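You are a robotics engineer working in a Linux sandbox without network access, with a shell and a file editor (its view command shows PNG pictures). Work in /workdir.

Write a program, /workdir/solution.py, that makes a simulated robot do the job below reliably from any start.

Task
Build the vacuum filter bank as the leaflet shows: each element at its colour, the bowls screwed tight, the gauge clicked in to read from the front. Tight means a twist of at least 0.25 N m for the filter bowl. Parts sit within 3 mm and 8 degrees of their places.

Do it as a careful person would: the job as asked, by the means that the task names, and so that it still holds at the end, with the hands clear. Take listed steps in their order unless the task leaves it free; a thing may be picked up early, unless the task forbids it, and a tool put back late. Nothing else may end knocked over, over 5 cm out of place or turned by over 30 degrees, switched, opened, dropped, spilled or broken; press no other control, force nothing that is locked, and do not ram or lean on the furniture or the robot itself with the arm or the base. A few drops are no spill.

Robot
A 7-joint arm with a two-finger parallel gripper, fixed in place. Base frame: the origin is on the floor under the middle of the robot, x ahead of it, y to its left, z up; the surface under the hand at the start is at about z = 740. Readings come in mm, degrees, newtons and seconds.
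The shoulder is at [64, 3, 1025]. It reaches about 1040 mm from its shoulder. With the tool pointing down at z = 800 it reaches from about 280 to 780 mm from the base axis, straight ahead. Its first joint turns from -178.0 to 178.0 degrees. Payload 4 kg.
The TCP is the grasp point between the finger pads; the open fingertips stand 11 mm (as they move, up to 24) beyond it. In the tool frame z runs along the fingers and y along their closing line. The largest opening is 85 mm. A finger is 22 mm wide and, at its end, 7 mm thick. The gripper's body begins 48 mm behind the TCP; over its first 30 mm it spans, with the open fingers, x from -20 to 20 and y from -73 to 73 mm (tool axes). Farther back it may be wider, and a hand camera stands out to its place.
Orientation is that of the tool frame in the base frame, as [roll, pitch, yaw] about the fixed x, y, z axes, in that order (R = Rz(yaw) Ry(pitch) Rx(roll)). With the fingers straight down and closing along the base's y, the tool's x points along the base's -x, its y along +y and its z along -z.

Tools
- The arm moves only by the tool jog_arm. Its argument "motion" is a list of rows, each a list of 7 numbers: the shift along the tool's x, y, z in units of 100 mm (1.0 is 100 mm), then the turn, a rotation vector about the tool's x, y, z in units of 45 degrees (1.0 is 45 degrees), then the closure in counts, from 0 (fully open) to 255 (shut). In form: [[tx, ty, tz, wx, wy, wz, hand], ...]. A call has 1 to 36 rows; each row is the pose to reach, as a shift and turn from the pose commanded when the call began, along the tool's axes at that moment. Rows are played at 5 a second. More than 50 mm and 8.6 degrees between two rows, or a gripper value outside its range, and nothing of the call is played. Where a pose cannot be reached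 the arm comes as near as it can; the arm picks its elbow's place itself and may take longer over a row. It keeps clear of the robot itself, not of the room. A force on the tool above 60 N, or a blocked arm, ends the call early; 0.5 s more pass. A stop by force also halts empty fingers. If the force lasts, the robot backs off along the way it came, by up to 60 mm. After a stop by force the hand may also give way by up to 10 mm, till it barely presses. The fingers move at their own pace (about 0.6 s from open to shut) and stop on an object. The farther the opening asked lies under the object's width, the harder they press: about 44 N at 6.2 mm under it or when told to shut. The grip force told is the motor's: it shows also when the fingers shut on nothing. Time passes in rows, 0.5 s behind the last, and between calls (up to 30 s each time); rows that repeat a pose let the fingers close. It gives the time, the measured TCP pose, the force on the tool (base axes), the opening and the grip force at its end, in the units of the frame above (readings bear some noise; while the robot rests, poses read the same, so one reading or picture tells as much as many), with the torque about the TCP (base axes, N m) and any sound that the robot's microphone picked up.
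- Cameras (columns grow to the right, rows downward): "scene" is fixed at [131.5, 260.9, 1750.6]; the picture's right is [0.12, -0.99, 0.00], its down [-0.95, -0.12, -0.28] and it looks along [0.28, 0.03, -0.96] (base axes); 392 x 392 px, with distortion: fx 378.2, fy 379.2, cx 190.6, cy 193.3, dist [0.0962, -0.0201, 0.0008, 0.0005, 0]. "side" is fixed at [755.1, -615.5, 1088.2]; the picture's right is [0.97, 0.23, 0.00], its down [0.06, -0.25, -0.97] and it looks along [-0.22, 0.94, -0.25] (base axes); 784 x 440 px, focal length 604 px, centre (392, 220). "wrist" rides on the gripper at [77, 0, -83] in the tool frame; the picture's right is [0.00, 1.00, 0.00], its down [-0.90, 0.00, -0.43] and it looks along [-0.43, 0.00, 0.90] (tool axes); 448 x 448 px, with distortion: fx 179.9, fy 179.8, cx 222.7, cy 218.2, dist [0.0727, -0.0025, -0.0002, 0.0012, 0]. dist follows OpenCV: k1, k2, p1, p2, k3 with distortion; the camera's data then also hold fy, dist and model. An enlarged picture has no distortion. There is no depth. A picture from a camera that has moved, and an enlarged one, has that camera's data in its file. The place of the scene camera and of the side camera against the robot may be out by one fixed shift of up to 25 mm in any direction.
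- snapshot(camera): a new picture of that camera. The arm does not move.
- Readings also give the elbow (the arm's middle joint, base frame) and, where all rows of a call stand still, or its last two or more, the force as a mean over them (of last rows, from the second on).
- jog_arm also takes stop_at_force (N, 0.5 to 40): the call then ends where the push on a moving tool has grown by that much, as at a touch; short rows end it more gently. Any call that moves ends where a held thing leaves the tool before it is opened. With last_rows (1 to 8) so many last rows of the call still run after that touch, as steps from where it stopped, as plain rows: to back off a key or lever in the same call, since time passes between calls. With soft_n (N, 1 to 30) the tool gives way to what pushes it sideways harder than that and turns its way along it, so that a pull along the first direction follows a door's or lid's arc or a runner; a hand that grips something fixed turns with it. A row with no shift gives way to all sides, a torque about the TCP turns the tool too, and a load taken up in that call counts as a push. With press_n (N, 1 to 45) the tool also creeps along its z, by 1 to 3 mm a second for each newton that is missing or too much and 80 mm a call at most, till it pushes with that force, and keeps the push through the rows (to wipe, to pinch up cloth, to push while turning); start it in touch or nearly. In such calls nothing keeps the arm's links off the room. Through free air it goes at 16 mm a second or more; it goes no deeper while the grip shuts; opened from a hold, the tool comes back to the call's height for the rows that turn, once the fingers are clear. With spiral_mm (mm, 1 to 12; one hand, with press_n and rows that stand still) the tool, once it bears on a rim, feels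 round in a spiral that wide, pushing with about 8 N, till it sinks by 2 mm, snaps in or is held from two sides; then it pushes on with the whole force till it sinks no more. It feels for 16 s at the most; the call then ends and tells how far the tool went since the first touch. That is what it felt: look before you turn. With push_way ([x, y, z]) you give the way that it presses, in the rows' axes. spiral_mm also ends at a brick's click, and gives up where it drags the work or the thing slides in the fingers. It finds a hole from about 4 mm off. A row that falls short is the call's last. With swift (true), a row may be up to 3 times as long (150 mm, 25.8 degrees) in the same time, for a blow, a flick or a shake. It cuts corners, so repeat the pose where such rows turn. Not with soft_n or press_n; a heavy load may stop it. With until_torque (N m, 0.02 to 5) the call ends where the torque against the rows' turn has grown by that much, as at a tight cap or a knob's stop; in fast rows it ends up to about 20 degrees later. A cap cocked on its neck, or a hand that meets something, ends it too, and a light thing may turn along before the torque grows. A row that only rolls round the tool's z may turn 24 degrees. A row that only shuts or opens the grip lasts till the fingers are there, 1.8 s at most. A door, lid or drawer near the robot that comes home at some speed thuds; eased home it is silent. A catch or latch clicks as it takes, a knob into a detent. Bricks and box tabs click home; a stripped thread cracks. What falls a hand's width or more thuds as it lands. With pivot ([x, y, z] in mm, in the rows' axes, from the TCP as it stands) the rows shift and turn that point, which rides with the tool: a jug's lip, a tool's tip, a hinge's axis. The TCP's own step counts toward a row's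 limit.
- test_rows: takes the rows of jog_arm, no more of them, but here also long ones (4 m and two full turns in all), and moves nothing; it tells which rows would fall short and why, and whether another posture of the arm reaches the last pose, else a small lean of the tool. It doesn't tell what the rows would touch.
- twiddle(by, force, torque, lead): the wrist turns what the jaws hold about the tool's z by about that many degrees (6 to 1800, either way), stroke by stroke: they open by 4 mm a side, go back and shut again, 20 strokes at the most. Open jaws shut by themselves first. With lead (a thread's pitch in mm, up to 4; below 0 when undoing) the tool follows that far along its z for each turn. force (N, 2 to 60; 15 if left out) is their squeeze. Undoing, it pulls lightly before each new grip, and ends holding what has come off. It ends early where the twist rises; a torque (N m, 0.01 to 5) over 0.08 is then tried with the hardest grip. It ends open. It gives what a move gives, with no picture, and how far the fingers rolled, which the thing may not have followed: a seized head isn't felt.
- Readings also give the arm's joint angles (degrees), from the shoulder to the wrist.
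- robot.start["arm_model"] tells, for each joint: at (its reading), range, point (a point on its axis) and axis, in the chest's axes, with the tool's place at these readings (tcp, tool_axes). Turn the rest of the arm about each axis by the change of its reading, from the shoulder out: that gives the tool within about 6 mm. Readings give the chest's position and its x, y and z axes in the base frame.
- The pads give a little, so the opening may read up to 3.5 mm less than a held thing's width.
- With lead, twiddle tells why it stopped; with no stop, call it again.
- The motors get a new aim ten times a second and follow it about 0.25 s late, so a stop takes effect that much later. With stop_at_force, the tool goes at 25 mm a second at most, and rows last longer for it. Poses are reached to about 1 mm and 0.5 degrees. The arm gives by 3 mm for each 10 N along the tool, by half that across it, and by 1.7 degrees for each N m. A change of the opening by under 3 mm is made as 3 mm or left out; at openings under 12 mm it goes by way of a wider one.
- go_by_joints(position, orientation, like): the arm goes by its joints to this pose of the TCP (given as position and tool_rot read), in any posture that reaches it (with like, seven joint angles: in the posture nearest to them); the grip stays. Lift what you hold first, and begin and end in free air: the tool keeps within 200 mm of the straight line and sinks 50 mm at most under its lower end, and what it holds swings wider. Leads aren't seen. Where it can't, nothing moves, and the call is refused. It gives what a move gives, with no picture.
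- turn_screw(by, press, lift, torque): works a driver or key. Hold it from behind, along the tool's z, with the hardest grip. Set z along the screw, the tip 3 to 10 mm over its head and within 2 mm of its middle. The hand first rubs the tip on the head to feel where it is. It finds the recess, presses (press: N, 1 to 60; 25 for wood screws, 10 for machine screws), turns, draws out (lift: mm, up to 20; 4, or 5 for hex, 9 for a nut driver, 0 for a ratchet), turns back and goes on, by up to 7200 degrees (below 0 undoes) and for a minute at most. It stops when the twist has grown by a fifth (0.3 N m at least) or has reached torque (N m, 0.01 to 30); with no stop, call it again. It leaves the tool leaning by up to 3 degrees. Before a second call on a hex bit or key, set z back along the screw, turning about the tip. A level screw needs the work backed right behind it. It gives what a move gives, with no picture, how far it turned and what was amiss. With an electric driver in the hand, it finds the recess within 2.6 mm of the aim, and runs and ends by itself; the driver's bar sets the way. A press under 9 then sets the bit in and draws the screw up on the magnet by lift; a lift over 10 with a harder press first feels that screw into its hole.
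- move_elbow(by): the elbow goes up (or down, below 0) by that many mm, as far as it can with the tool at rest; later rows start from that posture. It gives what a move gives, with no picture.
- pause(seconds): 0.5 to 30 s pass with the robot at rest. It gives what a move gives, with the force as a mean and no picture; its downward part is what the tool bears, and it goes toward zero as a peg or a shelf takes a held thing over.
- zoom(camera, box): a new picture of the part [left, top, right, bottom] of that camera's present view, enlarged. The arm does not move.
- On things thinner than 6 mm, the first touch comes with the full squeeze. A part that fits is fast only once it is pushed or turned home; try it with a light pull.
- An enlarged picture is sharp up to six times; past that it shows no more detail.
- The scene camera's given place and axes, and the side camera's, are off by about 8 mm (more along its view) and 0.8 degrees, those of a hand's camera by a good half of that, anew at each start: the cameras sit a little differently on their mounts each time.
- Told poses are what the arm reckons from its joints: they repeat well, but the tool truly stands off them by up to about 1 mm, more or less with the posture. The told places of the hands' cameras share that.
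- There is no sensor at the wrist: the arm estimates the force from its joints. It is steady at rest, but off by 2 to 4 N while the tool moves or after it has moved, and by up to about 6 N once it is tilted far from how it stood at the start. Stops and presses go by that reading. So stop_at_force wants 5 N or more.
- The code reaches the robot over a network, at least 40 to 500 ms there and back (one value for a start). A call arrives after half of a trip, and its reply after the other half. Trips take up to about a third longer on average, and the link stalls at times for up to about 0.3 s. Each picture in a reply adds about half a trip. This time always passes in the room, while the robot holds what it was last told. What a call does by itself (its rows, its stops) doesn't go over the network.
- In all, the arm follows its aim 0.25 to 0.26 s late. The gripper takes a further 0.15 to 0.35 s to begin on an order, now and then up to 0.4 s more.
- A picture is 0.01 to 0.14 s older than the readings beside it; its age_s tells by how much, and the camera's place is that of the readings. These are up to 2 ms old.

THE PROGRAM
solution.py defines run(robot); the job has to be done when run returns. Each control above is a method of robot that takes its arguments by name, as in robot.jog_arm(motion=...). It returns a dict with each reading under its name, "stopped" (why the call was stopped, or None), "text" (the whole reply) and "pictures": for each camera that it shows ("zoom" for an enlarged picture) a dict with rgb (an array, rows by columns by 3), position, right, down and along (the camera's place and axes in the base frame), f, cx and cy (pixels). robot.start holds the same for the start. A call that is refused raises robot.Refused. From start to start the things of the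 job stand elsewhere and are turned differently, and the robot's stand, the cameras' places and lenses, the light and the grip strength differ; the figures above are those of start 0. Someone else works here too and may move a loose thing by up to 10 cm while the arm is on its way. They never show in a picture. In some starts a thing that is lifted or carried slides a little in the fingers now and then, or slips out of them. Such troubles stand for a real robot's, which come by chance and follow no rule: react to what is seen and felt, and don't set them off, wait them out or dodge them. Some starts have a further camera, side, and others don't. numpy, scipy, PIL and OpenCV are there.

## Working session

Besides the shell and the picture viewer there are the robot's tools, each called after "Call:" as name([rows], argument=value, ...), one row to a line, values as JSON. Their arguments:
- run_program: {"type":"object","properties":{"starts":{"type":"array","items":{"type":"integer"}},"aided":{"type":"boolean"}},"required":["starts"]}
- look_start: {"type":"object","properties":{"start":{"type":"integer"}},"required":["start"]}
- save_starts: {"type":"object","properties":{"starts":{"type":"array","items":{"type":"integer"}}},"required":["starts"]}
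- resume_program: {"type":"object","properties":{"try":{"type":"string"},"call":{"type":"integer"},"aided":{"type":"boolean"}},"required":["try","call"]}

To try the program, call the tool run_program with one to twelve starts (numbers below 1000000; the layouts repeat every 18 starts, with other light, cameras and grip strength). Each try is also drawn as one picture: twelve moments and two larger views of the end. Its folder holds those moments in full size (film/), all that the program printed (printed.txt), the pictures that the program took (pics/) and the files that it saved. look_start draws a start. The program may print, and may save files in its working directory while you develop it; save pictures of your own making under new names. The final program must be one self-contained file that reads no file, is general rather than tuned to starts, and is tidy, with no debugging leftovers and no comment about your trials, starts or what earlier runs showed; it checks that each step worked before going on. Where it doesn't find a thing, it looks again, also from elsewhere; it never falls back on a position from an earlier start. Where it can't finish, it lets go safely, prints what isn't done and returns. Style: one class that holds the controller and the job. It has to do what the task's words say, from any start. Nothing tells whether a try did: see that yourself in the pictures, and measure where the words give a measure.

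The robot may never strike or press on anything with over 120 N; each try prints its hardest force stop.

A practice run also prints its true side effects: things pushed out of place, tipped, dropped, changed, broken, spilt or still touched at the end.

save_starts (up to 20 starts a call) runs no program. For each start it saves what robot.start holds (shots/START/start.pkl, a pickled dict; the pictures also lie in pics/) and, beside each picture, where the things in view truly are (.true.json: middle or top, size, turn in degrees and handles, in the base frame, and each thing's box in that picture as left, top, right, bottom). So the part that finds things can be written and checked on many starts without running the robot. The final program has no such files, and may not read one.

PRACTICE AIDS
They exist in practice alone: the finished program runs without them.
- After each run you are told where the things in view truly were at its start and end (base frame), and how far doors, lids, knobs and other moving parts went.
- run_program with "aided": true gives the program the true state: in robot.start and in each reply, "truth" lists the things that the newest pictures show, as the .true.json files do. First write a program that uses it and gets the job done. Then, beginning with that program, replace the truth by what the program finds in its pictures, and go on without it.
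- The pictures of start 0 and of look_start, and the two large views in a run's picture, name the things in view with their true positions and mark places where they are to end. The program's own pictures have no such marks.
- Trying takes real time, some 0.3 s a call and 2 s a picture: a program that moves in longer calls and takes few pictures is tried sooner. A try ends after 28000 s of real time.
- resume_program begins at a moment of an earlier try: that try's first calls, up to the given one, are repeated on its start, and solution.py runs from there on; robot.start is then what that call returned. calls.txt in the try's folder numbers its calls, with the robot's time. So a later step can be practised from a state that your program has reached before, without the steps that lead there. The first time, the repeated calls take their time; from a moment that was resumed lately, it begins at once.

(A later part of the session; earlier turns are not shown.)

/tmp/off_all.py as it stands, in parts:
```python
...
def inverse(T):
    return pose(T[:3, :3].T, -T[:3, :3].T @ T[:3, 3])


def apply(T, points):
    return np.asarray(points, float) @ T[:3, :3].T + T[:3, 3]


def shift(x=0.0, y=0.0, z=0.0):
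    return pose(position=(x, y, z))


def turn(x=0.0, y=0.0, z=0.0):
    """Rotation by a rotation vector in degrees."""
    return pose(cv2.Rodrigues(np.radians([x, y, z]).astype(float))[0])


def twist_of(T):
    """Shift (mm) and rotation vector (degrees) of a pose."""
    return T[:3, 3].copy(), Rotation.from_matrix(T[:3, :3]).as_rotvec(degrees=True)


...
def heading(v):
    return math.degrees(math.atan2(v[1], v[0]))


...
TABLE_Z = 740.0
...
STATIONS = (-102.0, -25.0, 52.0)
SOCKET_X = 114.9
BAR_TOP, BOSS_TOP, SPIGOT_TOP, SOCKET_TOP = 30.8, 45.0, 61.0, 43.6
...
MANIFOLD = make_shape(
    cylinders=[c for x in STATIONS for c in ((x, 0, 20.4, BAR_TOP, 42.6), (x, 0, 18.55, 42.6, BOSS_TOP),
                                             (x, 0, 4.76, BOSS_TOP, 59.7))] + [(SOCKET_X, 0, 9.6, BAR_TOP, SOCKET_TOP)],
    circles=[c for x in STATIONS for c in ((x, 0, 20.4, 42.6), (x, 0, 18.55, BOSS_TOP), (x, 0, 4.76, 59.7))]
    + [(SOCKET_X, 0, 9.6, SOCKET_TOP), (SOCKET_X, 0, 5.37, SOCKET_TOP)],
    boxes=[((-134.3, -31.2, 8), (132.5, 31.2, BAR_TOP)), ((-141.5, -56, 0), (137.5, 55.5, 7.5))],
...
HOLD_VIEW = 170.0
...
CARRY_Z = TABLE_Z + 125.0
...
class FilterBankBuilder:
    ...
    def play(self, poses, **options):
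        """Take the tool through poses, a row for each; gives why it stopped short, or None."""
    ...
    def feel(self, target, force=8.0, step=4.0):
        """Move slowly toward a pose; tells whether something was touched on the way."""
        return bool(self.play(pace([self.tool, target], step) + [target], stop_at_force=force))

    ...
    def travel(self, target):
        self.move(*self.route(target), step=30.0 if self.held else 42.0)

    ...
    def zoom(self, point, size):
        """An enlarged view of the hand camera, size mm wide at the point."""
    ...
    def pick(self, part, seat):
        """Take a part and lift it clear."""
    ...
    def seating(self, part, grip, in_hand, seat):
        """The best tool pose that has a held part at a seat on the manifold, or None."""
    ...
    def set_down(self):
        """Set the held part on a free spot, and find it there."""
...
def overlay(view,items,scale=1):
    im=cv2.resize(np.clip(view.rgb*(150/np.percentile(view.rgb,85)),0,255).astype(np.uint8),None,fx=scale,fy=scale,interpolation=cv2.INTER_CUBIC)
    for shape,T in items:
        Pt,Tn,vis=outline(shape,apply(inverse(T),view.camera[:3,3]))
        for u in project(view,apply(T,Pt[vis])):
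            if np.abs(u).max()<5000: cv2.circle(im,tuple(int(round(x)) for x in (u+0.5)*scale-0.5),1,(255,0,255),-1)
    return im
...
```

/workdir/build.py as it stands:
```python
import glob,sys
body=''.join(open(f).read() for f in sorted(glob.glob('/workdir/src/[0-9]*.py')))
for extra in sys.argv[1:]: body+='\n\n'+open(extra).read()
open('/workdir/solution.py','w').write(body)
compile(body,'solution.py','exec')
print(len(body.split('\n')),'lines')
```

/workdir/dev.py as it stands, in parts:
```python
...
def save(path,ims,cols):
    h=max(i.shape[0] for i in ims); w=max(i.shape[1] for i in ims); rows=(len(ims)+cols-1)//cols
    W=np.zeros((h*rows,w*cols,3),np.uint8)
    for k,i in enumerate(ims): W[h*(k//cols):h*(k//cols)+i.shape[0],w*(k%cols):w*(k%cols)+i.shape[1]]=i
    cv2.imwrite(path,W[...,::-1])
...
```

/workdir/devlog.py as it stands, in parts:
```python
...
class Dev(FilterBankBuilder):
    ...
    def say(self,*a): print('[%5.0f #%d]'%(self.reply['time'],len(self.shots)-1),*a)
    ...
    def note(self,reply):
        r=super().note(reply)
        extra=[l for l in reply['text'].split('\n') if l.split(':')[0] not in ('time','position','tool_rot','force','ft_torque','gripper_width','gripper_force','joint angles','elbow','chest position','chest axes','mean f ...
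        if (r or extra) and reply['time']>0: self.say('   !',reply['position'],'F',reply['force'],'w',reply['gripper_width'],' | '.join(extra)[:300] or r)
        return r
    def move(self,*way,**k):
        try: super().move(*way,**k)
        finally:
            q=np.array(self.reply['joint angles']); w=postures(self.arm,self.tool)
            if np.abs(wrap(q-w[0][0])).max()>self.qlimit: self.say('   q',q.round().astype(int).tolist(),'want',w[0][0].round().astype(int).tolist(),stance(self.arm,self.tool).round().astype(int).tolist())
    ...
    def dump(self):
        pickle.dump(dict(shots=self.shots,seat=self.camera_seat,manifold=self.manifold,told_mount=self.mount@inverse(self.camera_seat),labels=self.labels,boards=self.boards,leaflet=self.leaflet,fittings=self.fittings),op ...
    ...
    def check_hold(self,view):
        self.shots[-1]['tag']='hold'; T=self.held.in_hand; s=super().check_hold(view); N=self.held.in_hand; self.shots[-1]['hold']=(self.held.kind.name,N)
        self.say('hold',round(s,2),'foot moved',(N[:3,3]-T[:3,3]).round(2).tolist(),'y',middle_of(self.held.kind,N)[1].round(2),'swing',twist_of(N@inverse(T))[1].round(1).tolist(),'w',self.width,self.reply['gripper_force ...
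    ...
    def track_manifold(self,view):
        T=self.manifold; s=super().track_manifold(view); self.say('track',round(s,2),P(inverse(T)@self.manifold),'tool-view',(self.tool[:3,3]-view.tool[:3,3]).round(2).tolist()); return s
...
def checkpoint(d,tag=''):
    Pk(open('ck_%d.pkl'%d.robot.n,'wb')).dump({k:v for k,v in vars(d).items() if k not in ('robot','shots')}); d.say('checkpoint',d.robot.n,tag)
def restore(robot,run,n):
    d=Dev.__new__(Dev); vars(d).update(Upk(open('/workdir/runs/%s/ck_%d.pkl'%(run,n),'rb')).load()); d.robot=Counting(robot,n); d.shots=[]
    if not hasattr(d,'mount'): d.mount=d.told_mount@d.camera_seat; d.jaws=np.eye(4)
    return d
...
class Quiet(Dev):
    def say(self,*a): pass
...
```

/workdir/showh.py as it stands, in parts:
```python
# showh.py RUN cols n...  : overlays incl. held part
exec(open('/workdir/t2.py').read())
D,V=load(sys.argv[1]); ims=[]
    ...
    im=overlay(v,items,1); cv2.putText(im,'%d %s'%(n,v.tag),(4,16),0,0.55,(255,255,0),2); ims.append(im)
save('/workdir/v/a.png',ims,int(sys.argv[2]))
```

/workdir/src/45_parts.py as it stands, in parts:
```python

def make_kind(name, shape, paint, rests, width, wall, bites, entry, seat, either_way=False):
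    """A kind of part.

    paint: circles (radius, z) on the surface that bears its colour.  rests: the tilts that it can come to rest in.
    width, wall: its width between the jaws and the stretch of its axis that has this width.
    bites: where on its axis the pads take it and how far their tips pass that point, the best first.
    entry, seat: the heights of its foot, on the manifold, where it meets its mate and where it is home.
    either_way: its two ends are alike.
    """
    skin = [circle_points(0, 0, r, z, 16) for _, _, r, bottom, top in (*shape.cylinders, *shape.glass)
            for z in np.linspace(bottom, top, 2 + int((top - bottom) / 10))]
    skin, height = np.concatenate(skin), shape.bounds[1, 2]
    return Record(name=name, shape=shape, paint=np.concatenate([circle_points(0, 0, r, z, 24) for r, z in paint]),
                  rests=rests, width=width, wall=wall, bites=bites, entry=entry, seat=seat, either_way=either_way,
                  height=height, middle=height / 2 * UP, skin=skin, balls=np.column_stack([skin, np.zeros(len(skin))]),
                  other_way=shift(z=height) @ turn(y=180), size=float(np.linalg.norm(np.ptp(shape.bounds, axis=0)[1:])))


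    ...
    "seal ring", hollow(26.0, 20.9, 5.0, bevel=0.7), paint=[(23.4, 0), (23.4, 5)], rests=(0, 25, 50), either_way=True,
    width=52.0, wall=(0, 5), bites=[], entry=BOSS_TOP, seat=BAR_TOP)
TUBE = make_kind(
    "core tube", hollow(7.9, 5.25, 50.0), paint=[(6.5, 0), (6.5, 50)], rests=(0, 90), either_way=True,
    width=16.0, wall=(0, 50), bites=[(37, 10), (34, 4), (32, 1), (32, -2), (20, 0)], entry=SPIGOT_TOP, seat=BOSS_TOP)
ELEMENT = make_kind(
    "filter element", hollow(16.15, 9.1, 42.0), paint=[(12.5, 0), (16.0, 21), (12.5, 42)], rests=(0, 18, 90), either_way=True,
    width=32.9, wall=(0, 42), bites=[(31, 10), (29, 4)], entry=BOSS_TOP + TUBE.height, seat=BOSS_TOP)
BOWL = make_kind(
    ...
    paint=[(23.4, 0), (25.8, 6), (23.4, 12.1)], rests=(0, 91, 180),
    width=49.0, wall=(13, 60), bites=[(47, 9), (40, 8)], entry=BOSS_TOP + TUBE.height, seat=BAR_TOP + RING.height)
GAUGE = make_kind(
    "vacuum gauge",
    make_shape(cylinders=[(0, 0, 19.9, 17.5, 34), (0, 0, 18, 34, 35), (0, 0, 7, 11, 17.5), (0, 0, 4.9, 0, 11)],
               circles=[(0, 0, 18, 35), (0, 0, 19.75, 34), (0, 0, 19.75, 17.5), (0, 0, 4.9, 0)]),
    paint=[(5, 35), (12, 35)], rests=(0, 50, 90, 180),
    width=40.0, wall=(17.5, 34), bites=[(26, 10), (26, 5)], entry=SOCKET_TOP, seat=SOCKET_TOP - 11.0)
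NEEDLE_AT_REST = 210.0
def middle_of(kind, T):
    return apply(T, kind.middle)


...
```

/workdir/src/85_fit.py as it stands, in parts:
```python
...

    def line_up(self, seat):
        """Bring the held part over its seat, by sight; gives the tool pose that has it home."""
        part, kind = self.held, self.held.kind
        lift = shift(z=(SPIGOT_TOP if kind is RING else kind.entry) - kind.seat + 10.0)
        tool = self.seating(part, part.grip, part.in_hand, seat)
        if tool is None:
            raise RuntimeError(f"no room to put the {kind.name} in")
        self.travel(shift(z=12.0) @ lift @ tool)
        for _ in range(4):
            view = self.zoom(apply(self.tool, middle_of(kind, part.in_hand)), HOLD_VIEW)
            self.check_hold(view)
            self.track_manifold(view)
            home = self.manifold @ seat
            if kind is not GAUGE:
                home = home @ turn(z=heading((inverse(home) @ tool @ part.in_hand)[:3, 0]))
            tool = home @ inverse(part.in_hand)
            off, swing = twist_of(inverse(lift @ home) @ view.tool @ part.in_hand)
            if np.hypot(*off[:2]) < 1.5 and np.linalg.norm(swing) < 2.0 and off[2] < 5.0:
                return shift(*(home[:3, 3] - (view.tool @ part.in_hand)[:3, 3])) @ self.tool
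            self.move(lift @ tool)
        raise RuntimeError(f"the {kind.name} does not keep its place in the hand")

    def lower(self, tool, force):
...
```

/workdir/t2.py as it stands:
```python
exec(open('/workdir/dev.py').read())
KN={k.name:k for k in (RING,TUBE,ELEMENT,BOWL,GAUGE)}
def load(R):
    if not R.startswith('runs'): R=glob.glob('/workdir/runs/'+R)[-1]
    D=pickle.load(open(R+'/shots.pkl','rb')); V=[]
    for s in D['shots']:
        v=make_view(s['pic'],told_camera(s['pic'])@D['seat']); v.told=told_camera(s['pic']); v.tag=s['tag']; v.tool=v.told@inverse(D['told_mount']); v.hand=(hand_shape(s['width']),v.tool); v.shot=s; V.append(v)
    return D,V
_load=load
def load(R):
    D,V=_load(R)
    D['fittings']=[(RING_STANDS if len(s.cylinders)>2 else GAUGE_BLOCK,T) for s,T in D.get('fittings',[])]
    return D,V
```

Call:
resume_program(try="033_start10", call=265)

```text
start 10: the program ran to its end; ended at 834 s after 39 calls; force stops 0; side effects: bank gauge is still touched; picture: runs/034_start10/film.png
truly, at the start (base frame, mm): filter manifold middle [447.0, -92.0, 770.0], turned -95.0 degrees; seal ring middle [382.0, 305.0, 760.0], turned 90.0 degrees; core tube middle [330.0, 304.0, 773.0], turned 171.0 degrees; white filter element middle [512.0, 167.0, 769.0], turned 44.0 degrees; seal ring middle [382.0, 220.0, 760.0], turned 90.0 degrees; core tube middle [456.0, 220.0, 773.0], turned 90.0 degrees; yellow filter element middle [531.0, 340.0, 769.0], turned 50.0 degrees; seal ring middle [382.0, 135.0, 760.0], turned 90.0 degrees; core tube middle [630.0, 66.0, 765.0], turned 76.0 degrees; green filter element middle [528.0, 220.0, 769.0], turned 90.0 degrees; filter bowl middle [503.0, -315.0, 782.0], turned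 90.0 degrees; filter bowl middle [503.0, -400.0, 782.0], turned 90.0 degrees; filter bowl middle [503.0, -485.0, 782.0], turned 90.0 degrees; vacuum gauge middle [398.0, -400.0, 768.0], turned -90.0 degrees; parts board middle [448.0, 220.0, 750.0], turned -90.0 degrees; leaflet middle [783.0, -86.0, 873.0], turned -87.0 degrees
truly, at the end (base frame, mm): filter manifold middle [447.0, -92.0, 770.0], turned -95.0 degrees; seal ring middle [442.0, -144.0, 772.0], turned -158.0 degrees; core tube middle [450.0, -68.0, 810.0], turned 37.0 degrees; white filter element middle [456.0, 8.0, 806.0], turned -95.0 degrees; seal ring middle [456.0, 9.0, 772.0], turned 27.0 degrees; core tube middle [456.0, 9.0, 810.0], turned -38.0 degrees; yellow filter element middle [450.0, -68.0, 806.0], turned -122.0 degrees; seal ring middle [449.0, -68.0, 772.0], turned -6.0 degrees; core tube middle [443.0, -144.0, 810.0], turned 169.0 degrees; green filter element middle [441.0, -151.0, 849.0], turned 167.0 degrees; filter bowl middle [503.0, -315.0, 782.0], turned 90.0 degrees; filter bowl middle [503.0, -400.0, 782.0], turned 90.0 degrees; filter bowl middle [456.0, 9.0, 809.0], turned 13.0 degrees; vacuum gauge middle [437.0, -209.0, 801.0], turned -96.0 degrees; parts board middle [448.0, -400.0, 751.0], turned -90.0 degrees; leaflet middle [783.0, -86.0, 873.0], turned -87.0 degrees
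3.8] T [0.18, 0.23, -0.15] w 49.0/30.2
[  791 #1] open off [0.1, -0.2, -0.4] rot [-0.0, -0.0, -0.3] F [0.1, -0.6, 0.5] T [0.15, -0.06, 0.03] w 60.4/0.2
[  791 #2] track 0.91 [0.0, 0.1, -0.0] [0.0, -0.0, 0.0] tool-view [-0.19, 0.08, -0.2]
[  793 #2] checkpoint 278 bowl0
[  793 #2] grip vacuum gauge at [ 399. -400.  751.] stance [-50, 524, 790, 0, 0, 4] lean 0 w 40.0 True 0.4s
[  798 #3] confirm 0.75 [-0.0, 0.1, 0.1] [-0.0, -0.0, 0.0]
[  807 #4] ref moved [-0.47, -0.18, 0.3] w 39.5 29.5
[  814 #5] hold 0.64 foot moved [-0.0, -0.06, -0.08] y -0.19 swing [-0.0, 0.0, -0.0] w 39.5 29.5
[  814 #5] track 0.85 [0.7, 1.6, 0.1] [0.0, -0.0, 0.1] tool-view [-0.11, 0.24, -0.33]
[  816 #6] hold 0.65 foot moved [-0.0, 0.01, 0.07] y -0.18 swing [-0.0, 0.0, -0.0] w 39.5 30.1
[  816 #6] track 0.81 [0.5, 0.0, 0.4] [-0.0, -0.0, -0.1] tool-view [-0.08, 0.54, -0.43]
[  816 #6] checkpoint 289 gauge hover
[  820 #6]  push off [-0.4, -0.5, 12.9] rot [0.0, 0.0, 0.0] F [0.6, -3.1, -0.7] T [0.32, 0.08, 0.04] w 39.5/29.2
[  821 #6]  push off [0.0, -0.3, 11.8] rot [-0.1, -0.1, 0.0] F [-0.4, -2.1, -0.5] T [0.25, 0.0, 0.02] w 39.5/29.3
[  822 #6]  push off [0.2, -0.5, 11.5] rot [-0.1, -0.1, 0.0] F [-0.6, -2.2, 2.9] T [0.28, -0.04, 0.03] w 39.5/29.0
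[  823 #6]  push off [0.2, -0.5, 11.5] rot [-0.1, -0.1, -0.1] F [-1.7, -1.4, 7.6] T [0.27, 0.0, 0.02] w 39.5/29.7
[  824 #6]  push off [0.2, -0.5, 11.5] rot [-0.1, -0.1, -0.1] F [-2.1, -1.1, 9.7] T [0.28, 0.05, 0.02] w 39.5/29.4
[  825 #6]  push off [0.2, -0.5, 11.4] rot [-0.2, -0.1, -0.1] F [-3.2, -0.6, 13.8] T [0.29, 0.07, 0.02] w 39.5/29.5
[  826 #6]  push off [0.1, -0.6, 11.3] rot [-0.2, -0.1, -0.1] F [-3.8, -0.4, 16.1] T [0.3, 0.07, 0.02] w 39.5/29.4
[  828 #6]  push off [0.1, -0.7, 11.3] rot [-0.2, -0.1, -0.1] F [-4.2, -0.2, 18.1] T [0.31, 0.11, 0.01] w 39.5/29.4
[  829 #6]  push off [0.0, -0.4, 10.9] rot [-0.2, -0.2, -0.1] F [-4.8, -0.8, 22.0] T [0.24, 0.15, 0.01] w 39.5/29.6
[  830 #6]  push off [0.1, -0.6, 10.8] rot [-0.2, -0.1, -0.1] F [-5.6, 0.4, 24.4] T [0.32, 0.15, 0.01] w 39.5/29.5
[  831 #6]  push off [0.2, -1.0, 9.7] rot [-0.3, -0.3, -0.1] F [-4.4, 0.3, 26.0] T [0.12, 0.17, 0.07] w 39.1/29.0
[  832 #6]  push off [0.5, -1.1, 8.4] rot [-0.3, -0.3, -0.1] F [-4.1, 1.3, 26.3] T [-0.05, 0.18, 0.16] w 39.1/29.1
[  833 #6]  push off [0.5, -1.4, 7.0] rot [-0.3, -0.3, -0.1] F [-4.7, 0.6, 26.7] T [0.03, 0.09, 0.16] w 39.1/28.9
[  834 #6]  push off [0.6, -1.4, 5.7] rot [-0.3, -0.3, -0.1] F [-4.7, 0.1, 26.1] T [0.08, 0.08, 0.13] w 39.1/29.3
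```

```bash
cd /workdir; grep -v "confirm" $(ls -d runs/* | tail -1)/printed.txt | cut -c1-330 | head -46
```

```text
[  740 #-1]    ! [457.2, 9.2, 838.0] F [-0.7, -1.3, 0.4] w 73.3 fingers rolled: 830.0 | strokes: 6
[  740 #-1] tw off [-0.9, -0.2, -2.8] rot [-0.3, 0.1, -109.7] F [-0.7, -1.3, 0.4] T [0.17, -0.09, -0.12] w 73.3/0.0
time: 739.7
position: [457.2, 9.2, 838.0]
tool_rot: [-179.5, 0.0, 140.2]
force: [-0.7, -1.3, 0.4]
mean force: [-0.8, -1.48, 0.28]
ft_torque: [0.17, -0.09, -0.12]
gripper_width: 73.3
gripper_force: 0.0
joint angles: [42.3, 41.7, 62.4, 114.0, -46.0, 54.1, -175.7]
elbow: [276.0, 185.0, 1335.1]
chest position: [-0.1, -0.1, 1024.8]
chest axes: [[1.0, 0.0, 0.0], [0.0, 1.0, 0.0], [0.0, 0.0, 1.0]]
fingers rolled: 830.0
strokes: 6 ['stopped', 'text', 'time', 'position', 'tool_rot', 'force', 'mean force', 'ft_torque', 'gripper_width', 'gripper_force', 'joint angles', 'elbow', 'chest position', 'chest axes', 'fingers rolled', 'strokes', 'pictures']
[  740 #0] track 0.89 [0.5, -0.8, 0.1] [-0.0, -0.0, -0.1] tool-view [0.05, 0.11, -0.41]
[  740 #0] bowl [0.0, -0.0, 2.0] [0.0, 0.0, 0.0]
[  781 #0]    ! [456.5, 9.3, 837.1] F [-0.1, -1.1, 0.9] w 73.3 fingers rolled: 270.0 | strokes: 4 | stopped: the twist at the wrist rose to the torque asked for
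[  781 #0] tw off [-0.4, 0.7, -3.7] rot [-0.8, 0.5, 35.7] F [-0.1, -1.1, 0.9] T [0.24, -0.16, -0.05] w 73.3/0.0
 ['stopped', 'text', 'time', 'position', 'tool_rot', 'force', 'mean force', 'ft_torque', 'gripper_width', 'gripper_force', 'joint angles', 'elbow', 'chest position', 'chest axes', 'fingers rolled', 'strokes', 'pictures']
[  781 #1] track 0.88 [-0.9, 0.8, -0.3] [0.0, 0.0, 0.1] tool-view [-0.09, 0.06, -0.14]
[  781 #1] bowl [-0.2, 0.1, 0.5] [-0.0, -0.0, 0.0]
[  784 #1] shut off [0.0, 0.0, 0.0] rot [0.0, 0.0, 0.0] F [0.6, -1.0, 0.9] T [0.28, 0.12, 0.11] w 49.0/29.9
[  785 #1]    ! [456.5, 9.2, 837.1] F [-0.1, -1.4, 2.5] w 49.0 stopped in row 2: the torque grew by the amount asked; the commanded pose is now the measured one
[  785 #1] until 0.3 off [0.1, -0.1, -0.1] rot [-0.0, 0.0, -0.2] F [-0.1, -1.4, 2.5] T [0.16, 0.3, -0.06] w 49.0/29.7
[  787 #1] pause off [0.0, -0.1, -0.2] rot [0.0, 0.0, 0.0] F [2.1, -1.3, 1.5] T [0.28, 0.24, 0.15] w 49.0/30.0
[  788 #1]    ! [456.5, 8.9, 837.0] F [-0.7, -2.8, 1.9] w 49.0 stopped in row 3: the torque grew by the amount asked; the commanded pose is now the measured one
[  788 #1] until 0.5 off [0.1, -0.4, -0.2] rot [0.0, 0.0, -0.8] F [-0.7, -2.8, 1.9] T [0.45, -0.53, -0.21] w 49.0/30.0
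[  790 #1] pause off [0.1, -0.2, -0.4] rot [-0.0, -0.0, -0.3] F [-0.9, -1.8, 3.8] T [0.18, 0.23, -0.15] w 49.0/30.2
[  791 #1] open off [0.1, -0.2, -0.4] rot [-0.0, -0.0, -0.3] F [0.1, -0.6, 0.5] T [0.15, -0.06, 0.03] w 60.4/0.2
[  791 #2] track 0.91 [0.0, 0.1, -0.0] [0.0, -0.0, 0.0] tool-view [-0.19, 0.08, -0.2]
[  793 #2] checkpoint 278 bowl0
[  793 #2] grip vacuum gauge at [ 399. -400.  751.] stance [-50, 524, 790, 0, 0, 4] lean 0 w 40.0 True 0.4s
[  807 #4] ref moved [-0.47, -0.18, 0.3] w 39.5 29.5
[  814 #5] hold 0.64 foot moved [-0.0, -0.06, -0.08] y -0.19 swing [-0.0, 0.0, -0.0] w 39.5 29.5
[  814 #5] track 0.85 [0.7, 1.6, 0.1] [0.0, -0.0, 0.1] tool-view [-0.11, 0.24, -0.33]
[  816 #6] hold 0.65 foot moved [-0.0, 0.01, 0.07] y -0.18 swing [-0.0, 0.0, -0.0] w 39.5 30.1
[  816 #6] track 0.81 [0.5, 0.0, 0.4] [-0.0, -0.0, -0.1] tool-view [-0.08, 0.54, -0.43]
[  816 #6] checkpoint 289 gauge hover
[  820 #6]  push off [-0.4, -0.5, 12.9] rot [0.0, 0.0, 0.0] F [0.6, -3.1, -0.7] T [0.32, 0.08, 0.04] w 39.5/29.2
[  821 #6]  push off [0.0, -0.3, 11.8] rot [-0.1, -0.1, 0.0] F [-0.4, -2.1, -0.5] T [0.25, 0.0, 0.02] w 39.5/29.3
[  822 #6]  push off [0.2, -0.5, 11.5] rot [-0.1, -0.1, 0.0] F [-0.6, -2.2, 2.9] T [0.28, -0.04, 0.03] w 39.5/29.0
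[  823 #6]  push off [0.2, -0.5, 11.5] rot [-0.1, -0.1, -0.1] F [-1.7, -1.4, 7.6] T [0.27, 0.0, 0.02] w 39.5/29.7
[  824 #6]  push off [0.2, -0.5, 11.5] rot [-0.1, -0.1, -0.1] F [-2.1, -1.1, 9.7] T [0.28, 0.05, 0.02] w 39.5/29.4
[  825 #6]  push off [0.2, -0.5, 11.4] rot [-0.2, -0.1, -0.1] F [-3.2, -0.6, 13.8] T [0.29, 0.07, 0.02] w 39.5/29.5
```

```bash
cd /workdir
cat > showm.py <<'E'
# showm.py RUN cols n...  : overlays of manifold + held part
exec(open('/workdir/t2.py').read())
D,V=load(sys.argv[1]); ims=[]; sc=int(os.environ.get('S',1)) if 'os' in globals() else 1
import os; sc=float(os.environ.get('S',1))
for a in sys.argv[3:]:
    n=int(a.rstrip('r')); v=V[n]; s=V[n+1].shot if n+1<len(V) else dict(manifold=D['manifold']); items=[]
    if not a.endswith('r'):
        items=[(MANIFOLD,s['manifold'])]
        if 'hold' in v.shot: items+=[(KN[v.shot['hold'][0]].shape,v.camera@inverse(v.shot['mount'])@v.shot['hold'][1])]
    im=overlay(v,items,sc); cv2.putText(im,'%d %s'%(n,v.tag),(4,16),0,0.55,(255,255,0),2); ims.append(im)
save('/workdir/v/a.png',ims,int(sys.argv[2]))
E
S=1.5 python3 showm.py 034_start10 2 5 6
```

```text
(no output)
```

View /workdir/v/a.png

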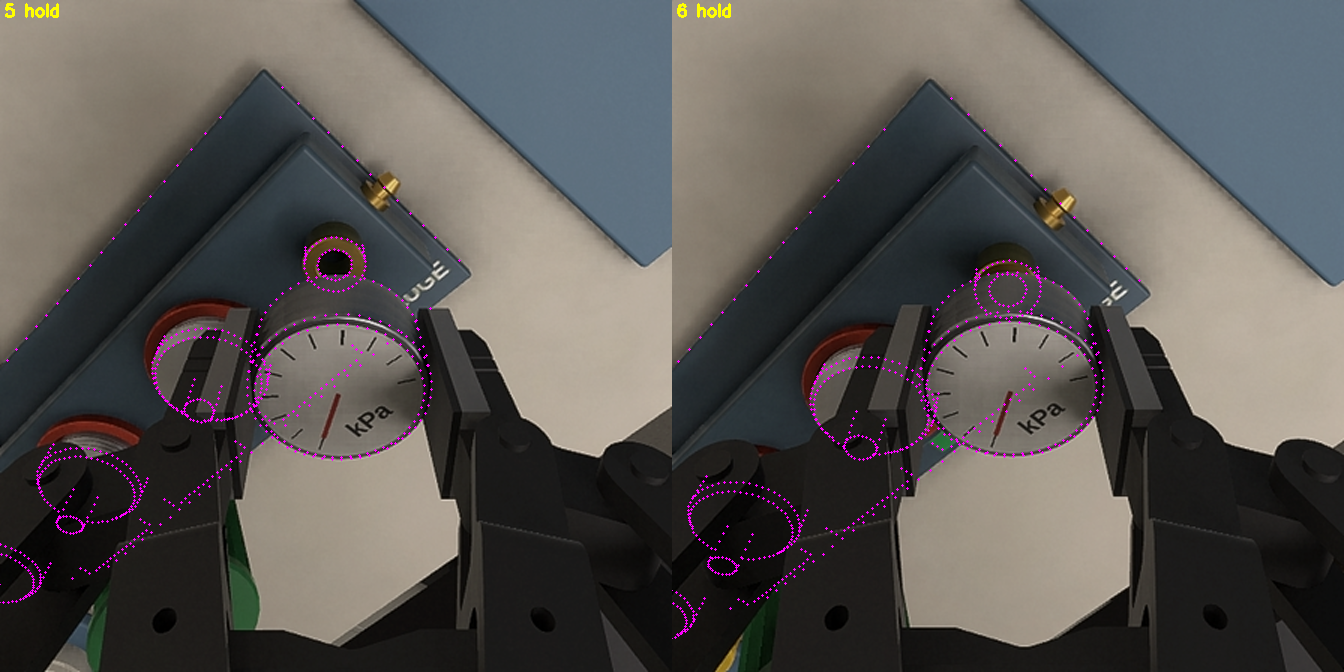

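```bash
cd /workdir; python3 - <<'E'
s=open('src/85_fit.py').read()
a=s.index("    def line_up("); 
s=s[:a]+'''    def line_up(self, seat):
        """Bring the held part over its seat, by sight; gives the tool pose that has it home."""
        part, kind = self.held, self.held.kind
        lift = shift(z=kind.hover - kind.seat)
        tool = self.seating(part, part.grip, part.in_hand, seat)
        if tool is None:
            raise RuntimeError(f"no room to put the {kind.name} in")
        self.travel(shift(z=max(kind.hover, CARRY_Z - TABLE_Z) - kind.seat) @ tool)
        for _ in range(4):
            view = self.zoom(apply(self.tool, middle_of(kind, part.in_hand)), HOLD_VIEW)
            self.check_hold(view)
            self.track_manifold(view)
            home = self.manifold @ seat
            if kind is not GAUGE:
                home = home @ turn(z=heading((inverse(home) @ tool @ part.in_hand)[:3, 0]))
            tool = home @ inverse(part.in_hand)
            off, swing = twist_of(inverse(lift @ home) @ view.tool @ part.in_hand)
            if np.hypot(*off[:2]) < 3.0 and np.linalg.norm(swing) < 1.5 and off[2] < 5.0:
                return shift(*(home[:3, 3] - (view.tool @ part.in_hand)[:3, 3])) @ self.tool
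            self.move(lift @ tool)
        raise RuntimeError(f"the {kind.name} does not keep its place in the hand")
'''
open('src/85_fit.py','w').write(s)
s=open('src/45_parts.py').read()
s=s.replace("bites, entry, seat, either_way=False):","bites, hover, entry, seat, either_way=False):")
s=s.replace("entry, seat: the heights of its foot, on the manifold, where it meets its mate and where it is home.","hover, entry, seat: the heights of its foot over the table where its mate shows under it, where it meets it\n    and where it is home.")
s=s.replace("bites=bites, entry=entry, seat=seat, either_way=either_way,","bites=bites, hover=hover, entry=entry, seat=seat,\n                  either_way=either_way,")
s=s.replace("entry=BOSS_TOP, seat=BAR_TOP)","hover=76.0, entry=BOSS_TOP, seat=BAR_TOP)")
s=s.replace("entry=SPIGOT_TOP,","hover=80.0, entry=SPIGOT_TOP,")
s=s.replace("(29, 4)], entry","(29, 4)], hover=125.0, entry").replace("(40, 8)], entry","(40, 8)], hover=125.0, entry").replace("(26, 5)], entry","(26, 5)], hover=70.0, entry")
open('src/45_parts.py','w').write(s)
E
cat > exp14.py <<'E'
def probe(d,tool,n,sp):
    kind=d.held.kind; e=kind.entry-kind.seat; d.move(shift(z=e+4)@tool); say=d.say; d.say=lambda *a:None; res=[]
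    for y in range(-n,n+1):
        row=[]
        for x in range(-n,n+1):
            T=tool@shift(x*sp,y*sp,0)
            d.move(shift(z=e+3)@T); p=(inverse(tool)@d.tool)[:2,3]
            d.feel(shift(z=e-5)@T,5.0,1.5); h=d.tool[2,3]-tool[2,3]-e; q=(inverse(tool)@d.tool)[:2,3]
            row.append('%4.1f,%4.1f %s'%(*(p if h<-2.5 else q),'IN  ' if h<-2.5 else '%4.1f'%h))
            d.move(shift(z=tool[2,3]+e+3-d.tool[2,3])@d.tool)
        print(' | '.join(row))
    d.say=say
def run(robot):
    d=restore(robot,'031_start10',203)
    try:
        d.mount=d.mount@inverse(d.camera_seat); d.mount[:3,3]=(76.9,0.05+0.88,-82.75); d.mount=d.mount@d.camera_seat
        for kind,k in ((ELEMENT,2),(GAUGE,0)):
            part=[p for p in d.parts if p.kind is kind and not p.placed and p.station in (None,k)][0]
            seat=shift(SOCKET_X if kind is GAUGE else STATIONS[k],0,kind.seat)
            d.pick(part,seat); tool=d.line_up(seat); checkpoint(d,kind.name); probe(d,tool,2,0.7)
            if kind is ELEMENT:
                d.move(shift(z=60)@tool); d.set_down()
    except Exception: traceback.print_exc()
    d.dump()
E
python3 build.py devlog.py exp14.py
```

```text
1503 lines
```

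Call:
resume_program(try="031_start10", call=203)

```text
start 10: the program ran to its end; ended at 687 s after 107 calls; force stops 0; side effects: bank gauge is still touched; picture: runs/035_start10/film.png
truly, at the start (base frame, mm): filter manifold middle [447.0, -92.0, 770.0], turned -95.0 degrees; seal ring middle [382.0, 305.0, 760.0], turned 90.0 degrees; core tube middle [330.0, 304.0, 773.0], turned 171.0 degrees; white filter element middle [512.0, 167.0, 769.0], turned 44.0 degrees; seal ring middle [382.0, 220.0, 760.0], turned 90.0 degrees; core tube middle [456.0, 220.0, 773.0], turned 90.0 degrees; yellow filter element middle [531.0, 340.0, 769.0], turned 50.0 degrees; seal ring middle [382.0, 135.0, 760.0], turned 90.0 degrees; core tube middle [630.0, 66.0, 765.0], turned 76.0 degrees; green filter element middle [528.0, 220.0, 769.0], turned 90.0 degrees; filter bowl middle [503.0, -315.0, 782.0], turned 90.0 degrees; filter bowl middle [503.0, -400.0, 782.0], turned 90.0 degrees; filter bowl middle [503.0, -485.0, 782.0], turned 90.0 degrees; vacuum gauge middle [398.0, -400.0, 768.0], turned -90.0 degrees; parts board middle [448.0, 220.0, 750.0], turned -90.0 degrees; leaflet middle [783.0, -86.0, 873.0], turned -87.0 degrees
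truly, at the end (base frame, mm): filter manifold middle [447.0, -92.0, 770.0], turned -95.0 degrees; seal ring middle [442.0, -144.0, 772.0], turned -158.0 degrees; core tube middle [450.0, -68.0, 810.0], turned -15.0 degrees; white filter element middle [512.0, 167.0, 769.0], turned 44.0 degrees; seal ring middle [456.0, 9.0, 772.0], turned 27.0 degrees; core tube middle [457.0, 9.0, 810.0], turned -38.0 degrees; yellow filter element middle [531.0, 340.0, 769.0], turned 50.0 degrees; seal ring middle [449.0, -68.0, 772.0], turned -6.0 degrees; core tube middle [442.0, -144.0, 810.0], turned -164.0 degrees; green filter element middle [503.0, 263.0, 769.0], turned 112.0 degrees; filter bowl middle [503.0, -315.0, 782.0], turned 90.0 degrees; filter bowl middle [503.0, -400.0, 782.0], turned 90.0 degrees; filter bowl middle [503.0, -485.0, 782.0], turned 90.0 degrees; vacuum gauge middle [437.0, -208.0, 828.0], turned -95.0 degrees; parts board middle [448.0, -400.0, 751.0], turned -90.0 degrees; leaflet middle [783.0, -86.0, 873.0], turned -87.0 degrees
[  494 #-1] grip filter element at [528. 220. 748.] stance [25, 517, 792, 0, 0, -5] lean 0 w 32.9 True 0.1s
[  500 #0] confirm 0.77 [-0.1, 0.1, 0.0] [0.0, 0.0, 0.0]
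[  509 #1] ref moved [-0.16, 0.37, -0.13] w 32.3 29.8
[  517 #2] hold 0.6 foot moved [-0.0, 0.05, -0.05] y 0.45 swing [-0.0, 0.0, 0.0] w 32.3 29.9
[  517 #2] track 0.9 [-0.3, 0.1, 0.1] [0.0, -0.0, 0.0] tool-view [0.19, 0.11, -0.07]
[  517 #2] checkpoint 212 filter element
-2.0,-1.4  0.2 | -0.8,-1.3  0.3 |  0.0,-1.2 IN   |  0.7,-1.1 -0.1 |  0.6,-1.3 -0.3
-1.4,-0.8  0.0 | -1.1,-0.8  0.0 | -0.8,-0.9 IN   |  0.1,-0.7 IN   |  0.4,-0.8 IN  
-1.4,-0.1  0.0 | -1.2,-0.7  0.0 | -0.4, 0.7 IN   | -0.1,-0.4 IN   |  0.9, 0.4  0.1
-1.8, 0.9  0.1 | -0.7, 0.1 -0.1 | -0.9, 0.3 -0.2 | -0.0, 1.0  0.0 |  0.9, 0.2 -0.1
-1.5, 1.1  0.2 | -1.3, 1.6 -0.1 | -0.6, 1.2  0.0 | -0.0, 1.4  0.0 |  0.7, 1.5  0.0
[  644 #3] hold 0.71 foot moved [0.1, -0.03, 0.9] y 0.42 swing [-0.0, 1.5, 0.0] w 32.3 29.9
[  650 #3]    ! [504.2, 264.2, 792.2] F [1.3, -1.8, 2.4] w 32.3 stopped in row 13: the force on the tool changed by as much as was asked; the commanded pose now lies on the row's line, as far along as the tool got
[  660 #5] examine filter element [503. 263. 769.] -> ([503.4, 263.2, 769.0], 'tilt', 0.0, [0.78, 0.8], 2, False)
[  660 #5] grip vacuum gauge at [ 399. -400.  751.] stance [-50, 524, 790, 0, 0, 4] lean 0 w 40.0 True 0.3s
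[  669 #6] confirm 0.8 [-0.0, 0.2, -0.0] [-0.0, -0.0, 0.0]
[  678 #7] ref moved [-0.4, 0.06, -0.26] w 39.5 29.4
[  684 #8] hold 0.68 foot moved [-0.0, -0.04, -0.06] y 0.16 swing [-0.0, 0.0, 0.0] w 39.5 29.9
[  684 #8] track 0.82 [-0.0, 1.3, 0.2] [0.0, -0.0, 0.1] tool-view [-0.1, 0.2, -0.11]
[  687 #9] hold 0.62 foot moved [-0.0, 0.03, 0.07] y 0.19 swing [-0.0, 0.0, 0.0] w 39.5 30.1
[  687 #9] track 0.88 [0.0, 0.1, -0.1] [0.0, -0.0, 0.0] tool-view [-0.24, 0.17, 0.03]
Traceback (most recent call last):
  File "solution.py", line 1498, in run
    d.pick(part,seat); tool=d.line_up(seat); checkpoint(d,kind.name); probe(d,tool,2,0.7)
                                             ~~~~~~~~~~^^^^^^^^^^^^^
  File "solution.py", line 1457, in checkpoint
    Pk(open('ck_%d.pkl'%d.robot.n,'wb')).dump({k:v for k,v in vars(d).items() if k not in ('robot','shots')}); d.say('checkpoint',d.robot.n,tag)
    ~~~~~~~~~~~~~~~~~~~~~~~~~~~~~~~~~~~~~~~~~^^^^^^^^^^^^^^^^^^^^^^^^^^^^^^^^^^^^^^^^^^^^^^^^^^^^^^^^^^^^^^^^
_pickle.PicklingError: Can't pickle <class '<run_path>.Dev'>: import of module '<run_path>' failed
```

```bash
cd /workdir; grep -v "confirm" $(ls -d runs/* | tail -1)/printed.txt | cut -c1-230 | head -16
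```

```text
[  494 #-1] grip filter element at [528. 220. 748.] stance [25, 517, 792, 0, 0, -5] lean 0 w 32.9 True 0.1s
[  509 #1] ref moved [-0.16, 0.37, -0.13] w 32.3 29.8
[  517 #2] hold 0.6 foot moved [-0.0, 0.05, -0.05] y 0.45 swing [-0.0, 0.0, 0.0] w 32.3 29.9
[  517 #2] track 0.9 [-0.3, 0.1, 0.1] [0.0, -0.0, 0.0] tool-view [0.19, 0.11, -0.07]
[  517 #2] checkpoint 212 filter element
-2.0,-1.4  0.2 | -0.8,-1.3  0.3 |  0.0,-1.2 IN   |  0.7,-1.1 -0.1 |  0.6,-1.3 -0.3
-1.4,-0.8  0.0 | -1.1,-0.8  0.0 | -0.8,-0.9 IN   |  0.1,-0.7 IN   |  0.4,-0.8 IN  
-1.4,-0.1  0.0 | -1.2,-0.7  0.0 | -0.4, 0.7 IN   | -0.1,-0.4 IN   |  0.9, 0.4  0.1
-1.8, 0.9  0.1 | -0.7, 0.1 -0.1 | -0.9, 0.3 -0.2 | -0.0, 1.0  0.0 |  0.9, 0.2 -0.1
-1.5, 1.1  0.2 | -1.3, 1.6 -0.1 | -0.6, 1.2  0.0 | -0.0, 1.4  0.0 |  0.7, 1.5  0.0
[  644 #3] hold 0.71 foot moved [0.1, -0.03, 0.9] y 0.42 swing [-0.0, 1.5, 0.0] w 32.3 29.9
[  650 #3]    ! [504.2, 264.2, 792.2] F [1.3, -1.8, 2.4] w 32.3 stopped in row 13: the force on the tool changed by as much as was asked; the commanded pose now lies on the row's line, as far along as the tool got
[  660 #5] examine filter element [503. 263. 769.] -> ([503.4, 263.2, 769.0], 'tilt', 0.0, [0.78, 0.8], 2, False)
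[  660 #5] grip vacuum gauge at [ 399. -400.  751.] stance [-50, 524, 790, 0, 0, 4] lean 0 w 40.0 True 0.3s
[  678 #7] ref moved [-0.4, 0.06, -0.26] w 39.5 29.4
[  684 #8] hold 0.68 foot moved [-0.0, -0.04, -0.06] y 0.16 swing [-0.0, 0.0, 0.0] w 39.5 29.9
```

```bash
cd /workdir; python3 - <<'E'
s=open('exp14.py').read()
s=s.replace("    d.say=say\n","    del d.say\n")
s=s.replace("for kind,k in ((ELEMENT,2),(GAUGE,0)):","for kind,k in ((GAUGE,0),):")
s=s.replace("""            if kind is ELEMENT:
                d.move(shift(z=60)@tool); d.set_down()
""","""            for dx,dy in ((1.5,0),(0,-2.2),(-2,2)):
                T=tool@shift(dx,dy,0); d.move(shift(z=15)@T); d.feel(shift(z=4)@T,5.0,1.5); d.say('touch',(inverse(tool)@d.tool)[:3,3].round(1))
                d.play([d.tool]*2,press_n=5.0,spiral_mm=4.0); d.say('spiral',(inverse(tool)@d.tool)[:3,3].round(1),d.reply['force'])
                if dx==-2: break
                d.move(shift(z=tool[2,3]+15-d.tool[2,3])@d.tool)
            for i in range(12):
                d.play([shift(z=-1.5)@d.tool]*2); d.say(' push',(inverse(tool)@d.tool)[:3,3].round(1),d.reply['force'])
                if d.reply['force'][2]>24: break
""")
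open('exp14.py','w').write(s)
E
python3 build.py devlog.py exp14.py
```

```text
1509 lines
```

Call:
resume_program(try="031_start10", call=203)

```text
start 10: the program ran to its end; ended at 682 s after 108 calls; force stops 0; side effects: bank gauge is still touched; picture: runs/036_start10/film.png
truly, at the start (base frame, mm): filter manifold middle [447.0, -92.0, 770.0], turned -95.0 degrees; seal ring middle [382.0, 305.0, 760.0], turned 90.0 degrees; core tube middle [330.0, 304.0, 773.0], turned 171.0 degrees; white filter element middle [512.0, 167.0, 769.0], turned 44.0 degrees; seal ring middle [382.0, 220.0, 760.0], turned 90.0 degrees; core tube middle [456.0, 220.0, 773.0], turned 90.0 degrees; yellow filter element middle [531.0, 340.0, 769.0], turned 50.0 degrees; seal ring middle [382.0, 135.0, 760.0], turned 90.0 degrees; core tube middle [630.0, 66.0, 765.0], turned 76.0 degrees; green filter element middle [528.0, 220.0, 769.0], turned 90.0 degrees; filter bowl middle [503.0, -315.0, 782.0], turned 90.0 degrees; filter bowl middle [503.0, -400.0, 782.0], turned 90.0 degrees; filter bowl middle [503.0, -485.0, 782.0], turned 90.0 degrees; vacuum gauge middle [398.0, -400.0, 768.0], turned -90.0 degrees; parts board middle [448.0, 220.0, 750.0], turned -90.0 degrees; leaflet middle [783.0, -86.0, 873.0], turned -87.0 degrees
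truly, at the end (base frame, mm): filter manifold middle [447.0, -91.0, 770.0], turned -95.0 degrees; seal ring middle [442.0, -144.0, 772.0], turned -158.0 degrees; core tube middle [449.0, -68.0, 810.0], turned -15.0 degrees; white filter element middle [512.0, 167.0, 769.0], turned 44.0 degrees; seal ring middle [456.0, 9.0, 772.0], turned 27.0 degrees; core tube middle [457.0, 9.0, 810.0], turned -38.0 degrees; yellow filter element middle [531.0, 340.0, 769.0], turned 50.0 degrees; seal ring middle [449.0, -68.0, 772.0], turned -6.0 degrees; core tube middle [442.0, -144.0, 810.0], turned -164.0 degrees; green filter element middle [528.0, 220.0, 769.0], turned 90.0 degrees; filter bowl middle [503.0, -315.0, 782.0], turned 90.0 degrees; filter bowl middle [503.0, -400.0, 782.0], turned 90.0 degrees; filter bowl middle [503.0, -485.0, 782.0], turned 90.0 degrees; vacuum gauge middle [437.0, -207.0, 791.0], turned -95.0 degrees; parts board middle [448.0, -400.0, 751.0], turned -90.0 degrees; leaflet middle [783.0, -86.0, 873.0], turned -87.0 degrees
 |  1.2,-1.2  0.6
-0.8,-1.1 IN   | -0.4,-0.6 IN   | -0.1,-0.9 -0.6 |  1.2,-0.1  0.6 |  1.7,-1.5  0.5
-1.3, 0.5 IN   | -0.6, 0.2 IN   |  0.6, 0.1 IN   | -0.4,-0.2 -0.4 |  1.2, 0.3  0.4
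-1.1, 0.9 IN   | -0.6, 1.3  0.5 | -0.5, 0.3 -0.7 |  0.7, 1.4  0.5 |  2.3, 0.5  0.6
-1.4, 1.2  0.4 | -0.5, 1.5  0.6 |  0.4, 1.3  0.4 |  0.5, 1.3  0.4 |  1.7, 1.8  0.3
[  646 #3]    ! [438.4, -209.3, 822.8] F [0.4, 0.0, -1.1] w 39.5 stopped in row 7: the force on the tool changed by as much as was asked; the commanded pose now lies on the row's line, as far along as the tool got
[  646 #3] touch [  1.2  -0.  -11.6]
[  652 #3]    ! [437.7, -207.3, 813.0] F [0.4, 0.2, 1.4] w 39.5 the tool went since the first touch: [-1.2, 2.4, -9.7] | stopped in row 2: it sank and bears again, or is held from two sides; the commanded pose is now the measured one
[  652 #3] spiral [-0.9 -0.8 -1.8] [0.4, 0.2, 1.4]
[  657 #3]    ! [439.5, -207.1, 822.6] F [2.2, 1.3, 0.5] w 39.5 stopped in row 6: the force on the tool changed by as much as was asked; the commanded pose now lies on the row's line, as far along as the tool got
[  657 #3] touch [  0.2  -2.3 -11.4]
[  662 #3]    ! [436.9, -207.2, 812.8] F [0.9, -2.6, 2.1] w 39.5 the tool went since the first touch: [-2.7, -0.2, -9.7] | stopped in row 2: it sank and bears again, or is held from two sides; the commanded pose is now the measured one
[  662 #3] spiral [-1.5 -0.2 -1.6] [0.9, -2.6, 2.1]
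[  667 #3]    ! [434.5, -208.1, 822.3] F [1.5, 0.3, 1.7] w 39.5 stopped in row 6: the force on the tool changed by as much as was asked; the commanded pose now lies on the row's line, as far along as the tool got
[  667 #3] touch [ -2.2   2.2 -11.1]
[  672 #3]    ! [436.9, -208.0, 812.5] F [0.4, 0.7, 0.2] w 39.5 the tool went since the first touch: [2.2, 0.0, -9.7] | stopped in row 2: it sank and bears again, or is held from two sides; the commanded pose is now the measured one
[  672 #3] spiral [-0.9  0.3 -1.3] [0.4, 0.7, 0.2]
[  673 #3]  push [-0.7  0.2 -1.2] [0.6, 0.6, 2.5]
[  674 #3]  push [-0.7  0.2 -1.2] [-0.4, 1.3, 6.6]
[  675 #3]  push [-0.5  0.  -1.1] [-1.1, 1.6, 8.9]
[  676 #3]  push [-0.5  0.  -1. ] [-2.0, 2.2, 13.2]
[  677 #3]  push [-0.6 -0.  -1. ] [-2.6, 2.4, 15.1]
[  678 #3]  push [-0.5 -0.  -0.8] [-3.4, 2.8, 18.7]
[  680 #3]    ! [437.3, -207.7, 811.3] F [-4.2, 3.7, 20.2] w 39.5 heard: snap
[  680 #3]  push [-0.9 -0.2 -0.1] [-4.2, 3.7, 20.2]
[  681 #3]  push [-0.9 -0.2  0. ] [-4.2, 3.4, 21.7]
[  682 #3]  push [-0.8 -0.2  0.4] [-4.9, 3.7, 25.2]
```

```bash
cd /workdir; grep -v "confirm" $(ls -d runs/* | tail -1)/printed.txt | cut -c1-230 | head -14
```

```text
[  494 #-1] grip vacuum gauge at [ 399. -400.  751.] stance [-50, 524, 790, 0, 0, 4] lean 0 w 40.0 True 0.4s
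[  512 #1] ref moved [-0.23, -0.01, 0.05] w 39.5 29.4
[  518 #2] hold 0.69 foot moved [-0.0, -0.04, 0.03] y 0.15 swing [-0.0, 0.0, 0.0] w 39.5 29.7
[  518 #2] track 0.83 [-0.4, 1.6, 0.0] [0.0, -0.0, 0.1] tool-view [-0.48, 0.25, 0.17]
[  521 #3] hold 0.66 foot moved [-0.0, 0.01, 0.09] y 0.15 swing [-0.0, 0.0, -0.0] w 39.5 30.0
[  521 #3] track 0.86 [0.3, 0.0, 0.4] [0.0, -0.0, 0.0] tool-view [-0.42, 0.13, -0.06]
[  521 #3] checkpoint 215 vacuum gauge
-0.8,-0.8 -0.5 | -0.5,-1.1 IN   |  0.1,-0.4 IN   |  1.2,-1.3  0.5 |  1.2,-1.2  0.6
-0.8,-1.1 IN   | -0.4,-0.6 IN   | -0.1,-0.9 -0.6 |  1.2,-0.1  0.6 |  1.7,-1.5  0.5
-1.3, 0.5 IN   | -0.6, 0.2 IN   |  0.6, 0.1 IN   | -0.4,-0.2 -0.4 |  1.2, 0.3  0.4
-1.1, 0.9 IN   | -0.6, 1.3  0.5 | -0.5, 0.3 -0.7 |  0.7, 1.4  0.5 |  2.3, 0.5  0.6
-1.4, 1.2  0.4 | -0.5, 1.5  0.6 |  0.4, 1.3  0.4 |  0.5, 1.3  0.4 |  1.7, 1.8  0.3
[  646 #3]    ! [438.4, -209.3, 822.8] F [0.4, 0.0, -1.1] w 39.5 stopped in row 7: the force on the tool changed by as much as was asked; the commanded pose now lies on the row's line, as far along as the tool got
[  646 #3] touch [  1.2  -0.  -11.6]
```

```bash
cd /workdir
cat > exp15.py <<'E'
def run(robot):
    d=restore(robot,'034_start10',278)
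    try:
        d.move(shift(z=-60)@d.tool); tool=d.tool
        for tq in (0.45,0.45,0.7,1.0,1.4):
            r=d.robot.twiddle(by=60,force=25,torque=tq,lead=2.0); d.note(r); d.say(tq,'rot',twist_of(inverse(tool)@d.tool)[1].round(1),(d.tool[:3,3]-tool[:3,3]).round(1),r['joint angles'][6])
            v=d.zoom(apply(d.manifold,(STATIONS[0],0,60)),260); d.track_manifold(v)
    except Exception: traceback.print_exc()
E
python3 build.py devlog.py exp15.py
```

```text
1487 lines
```

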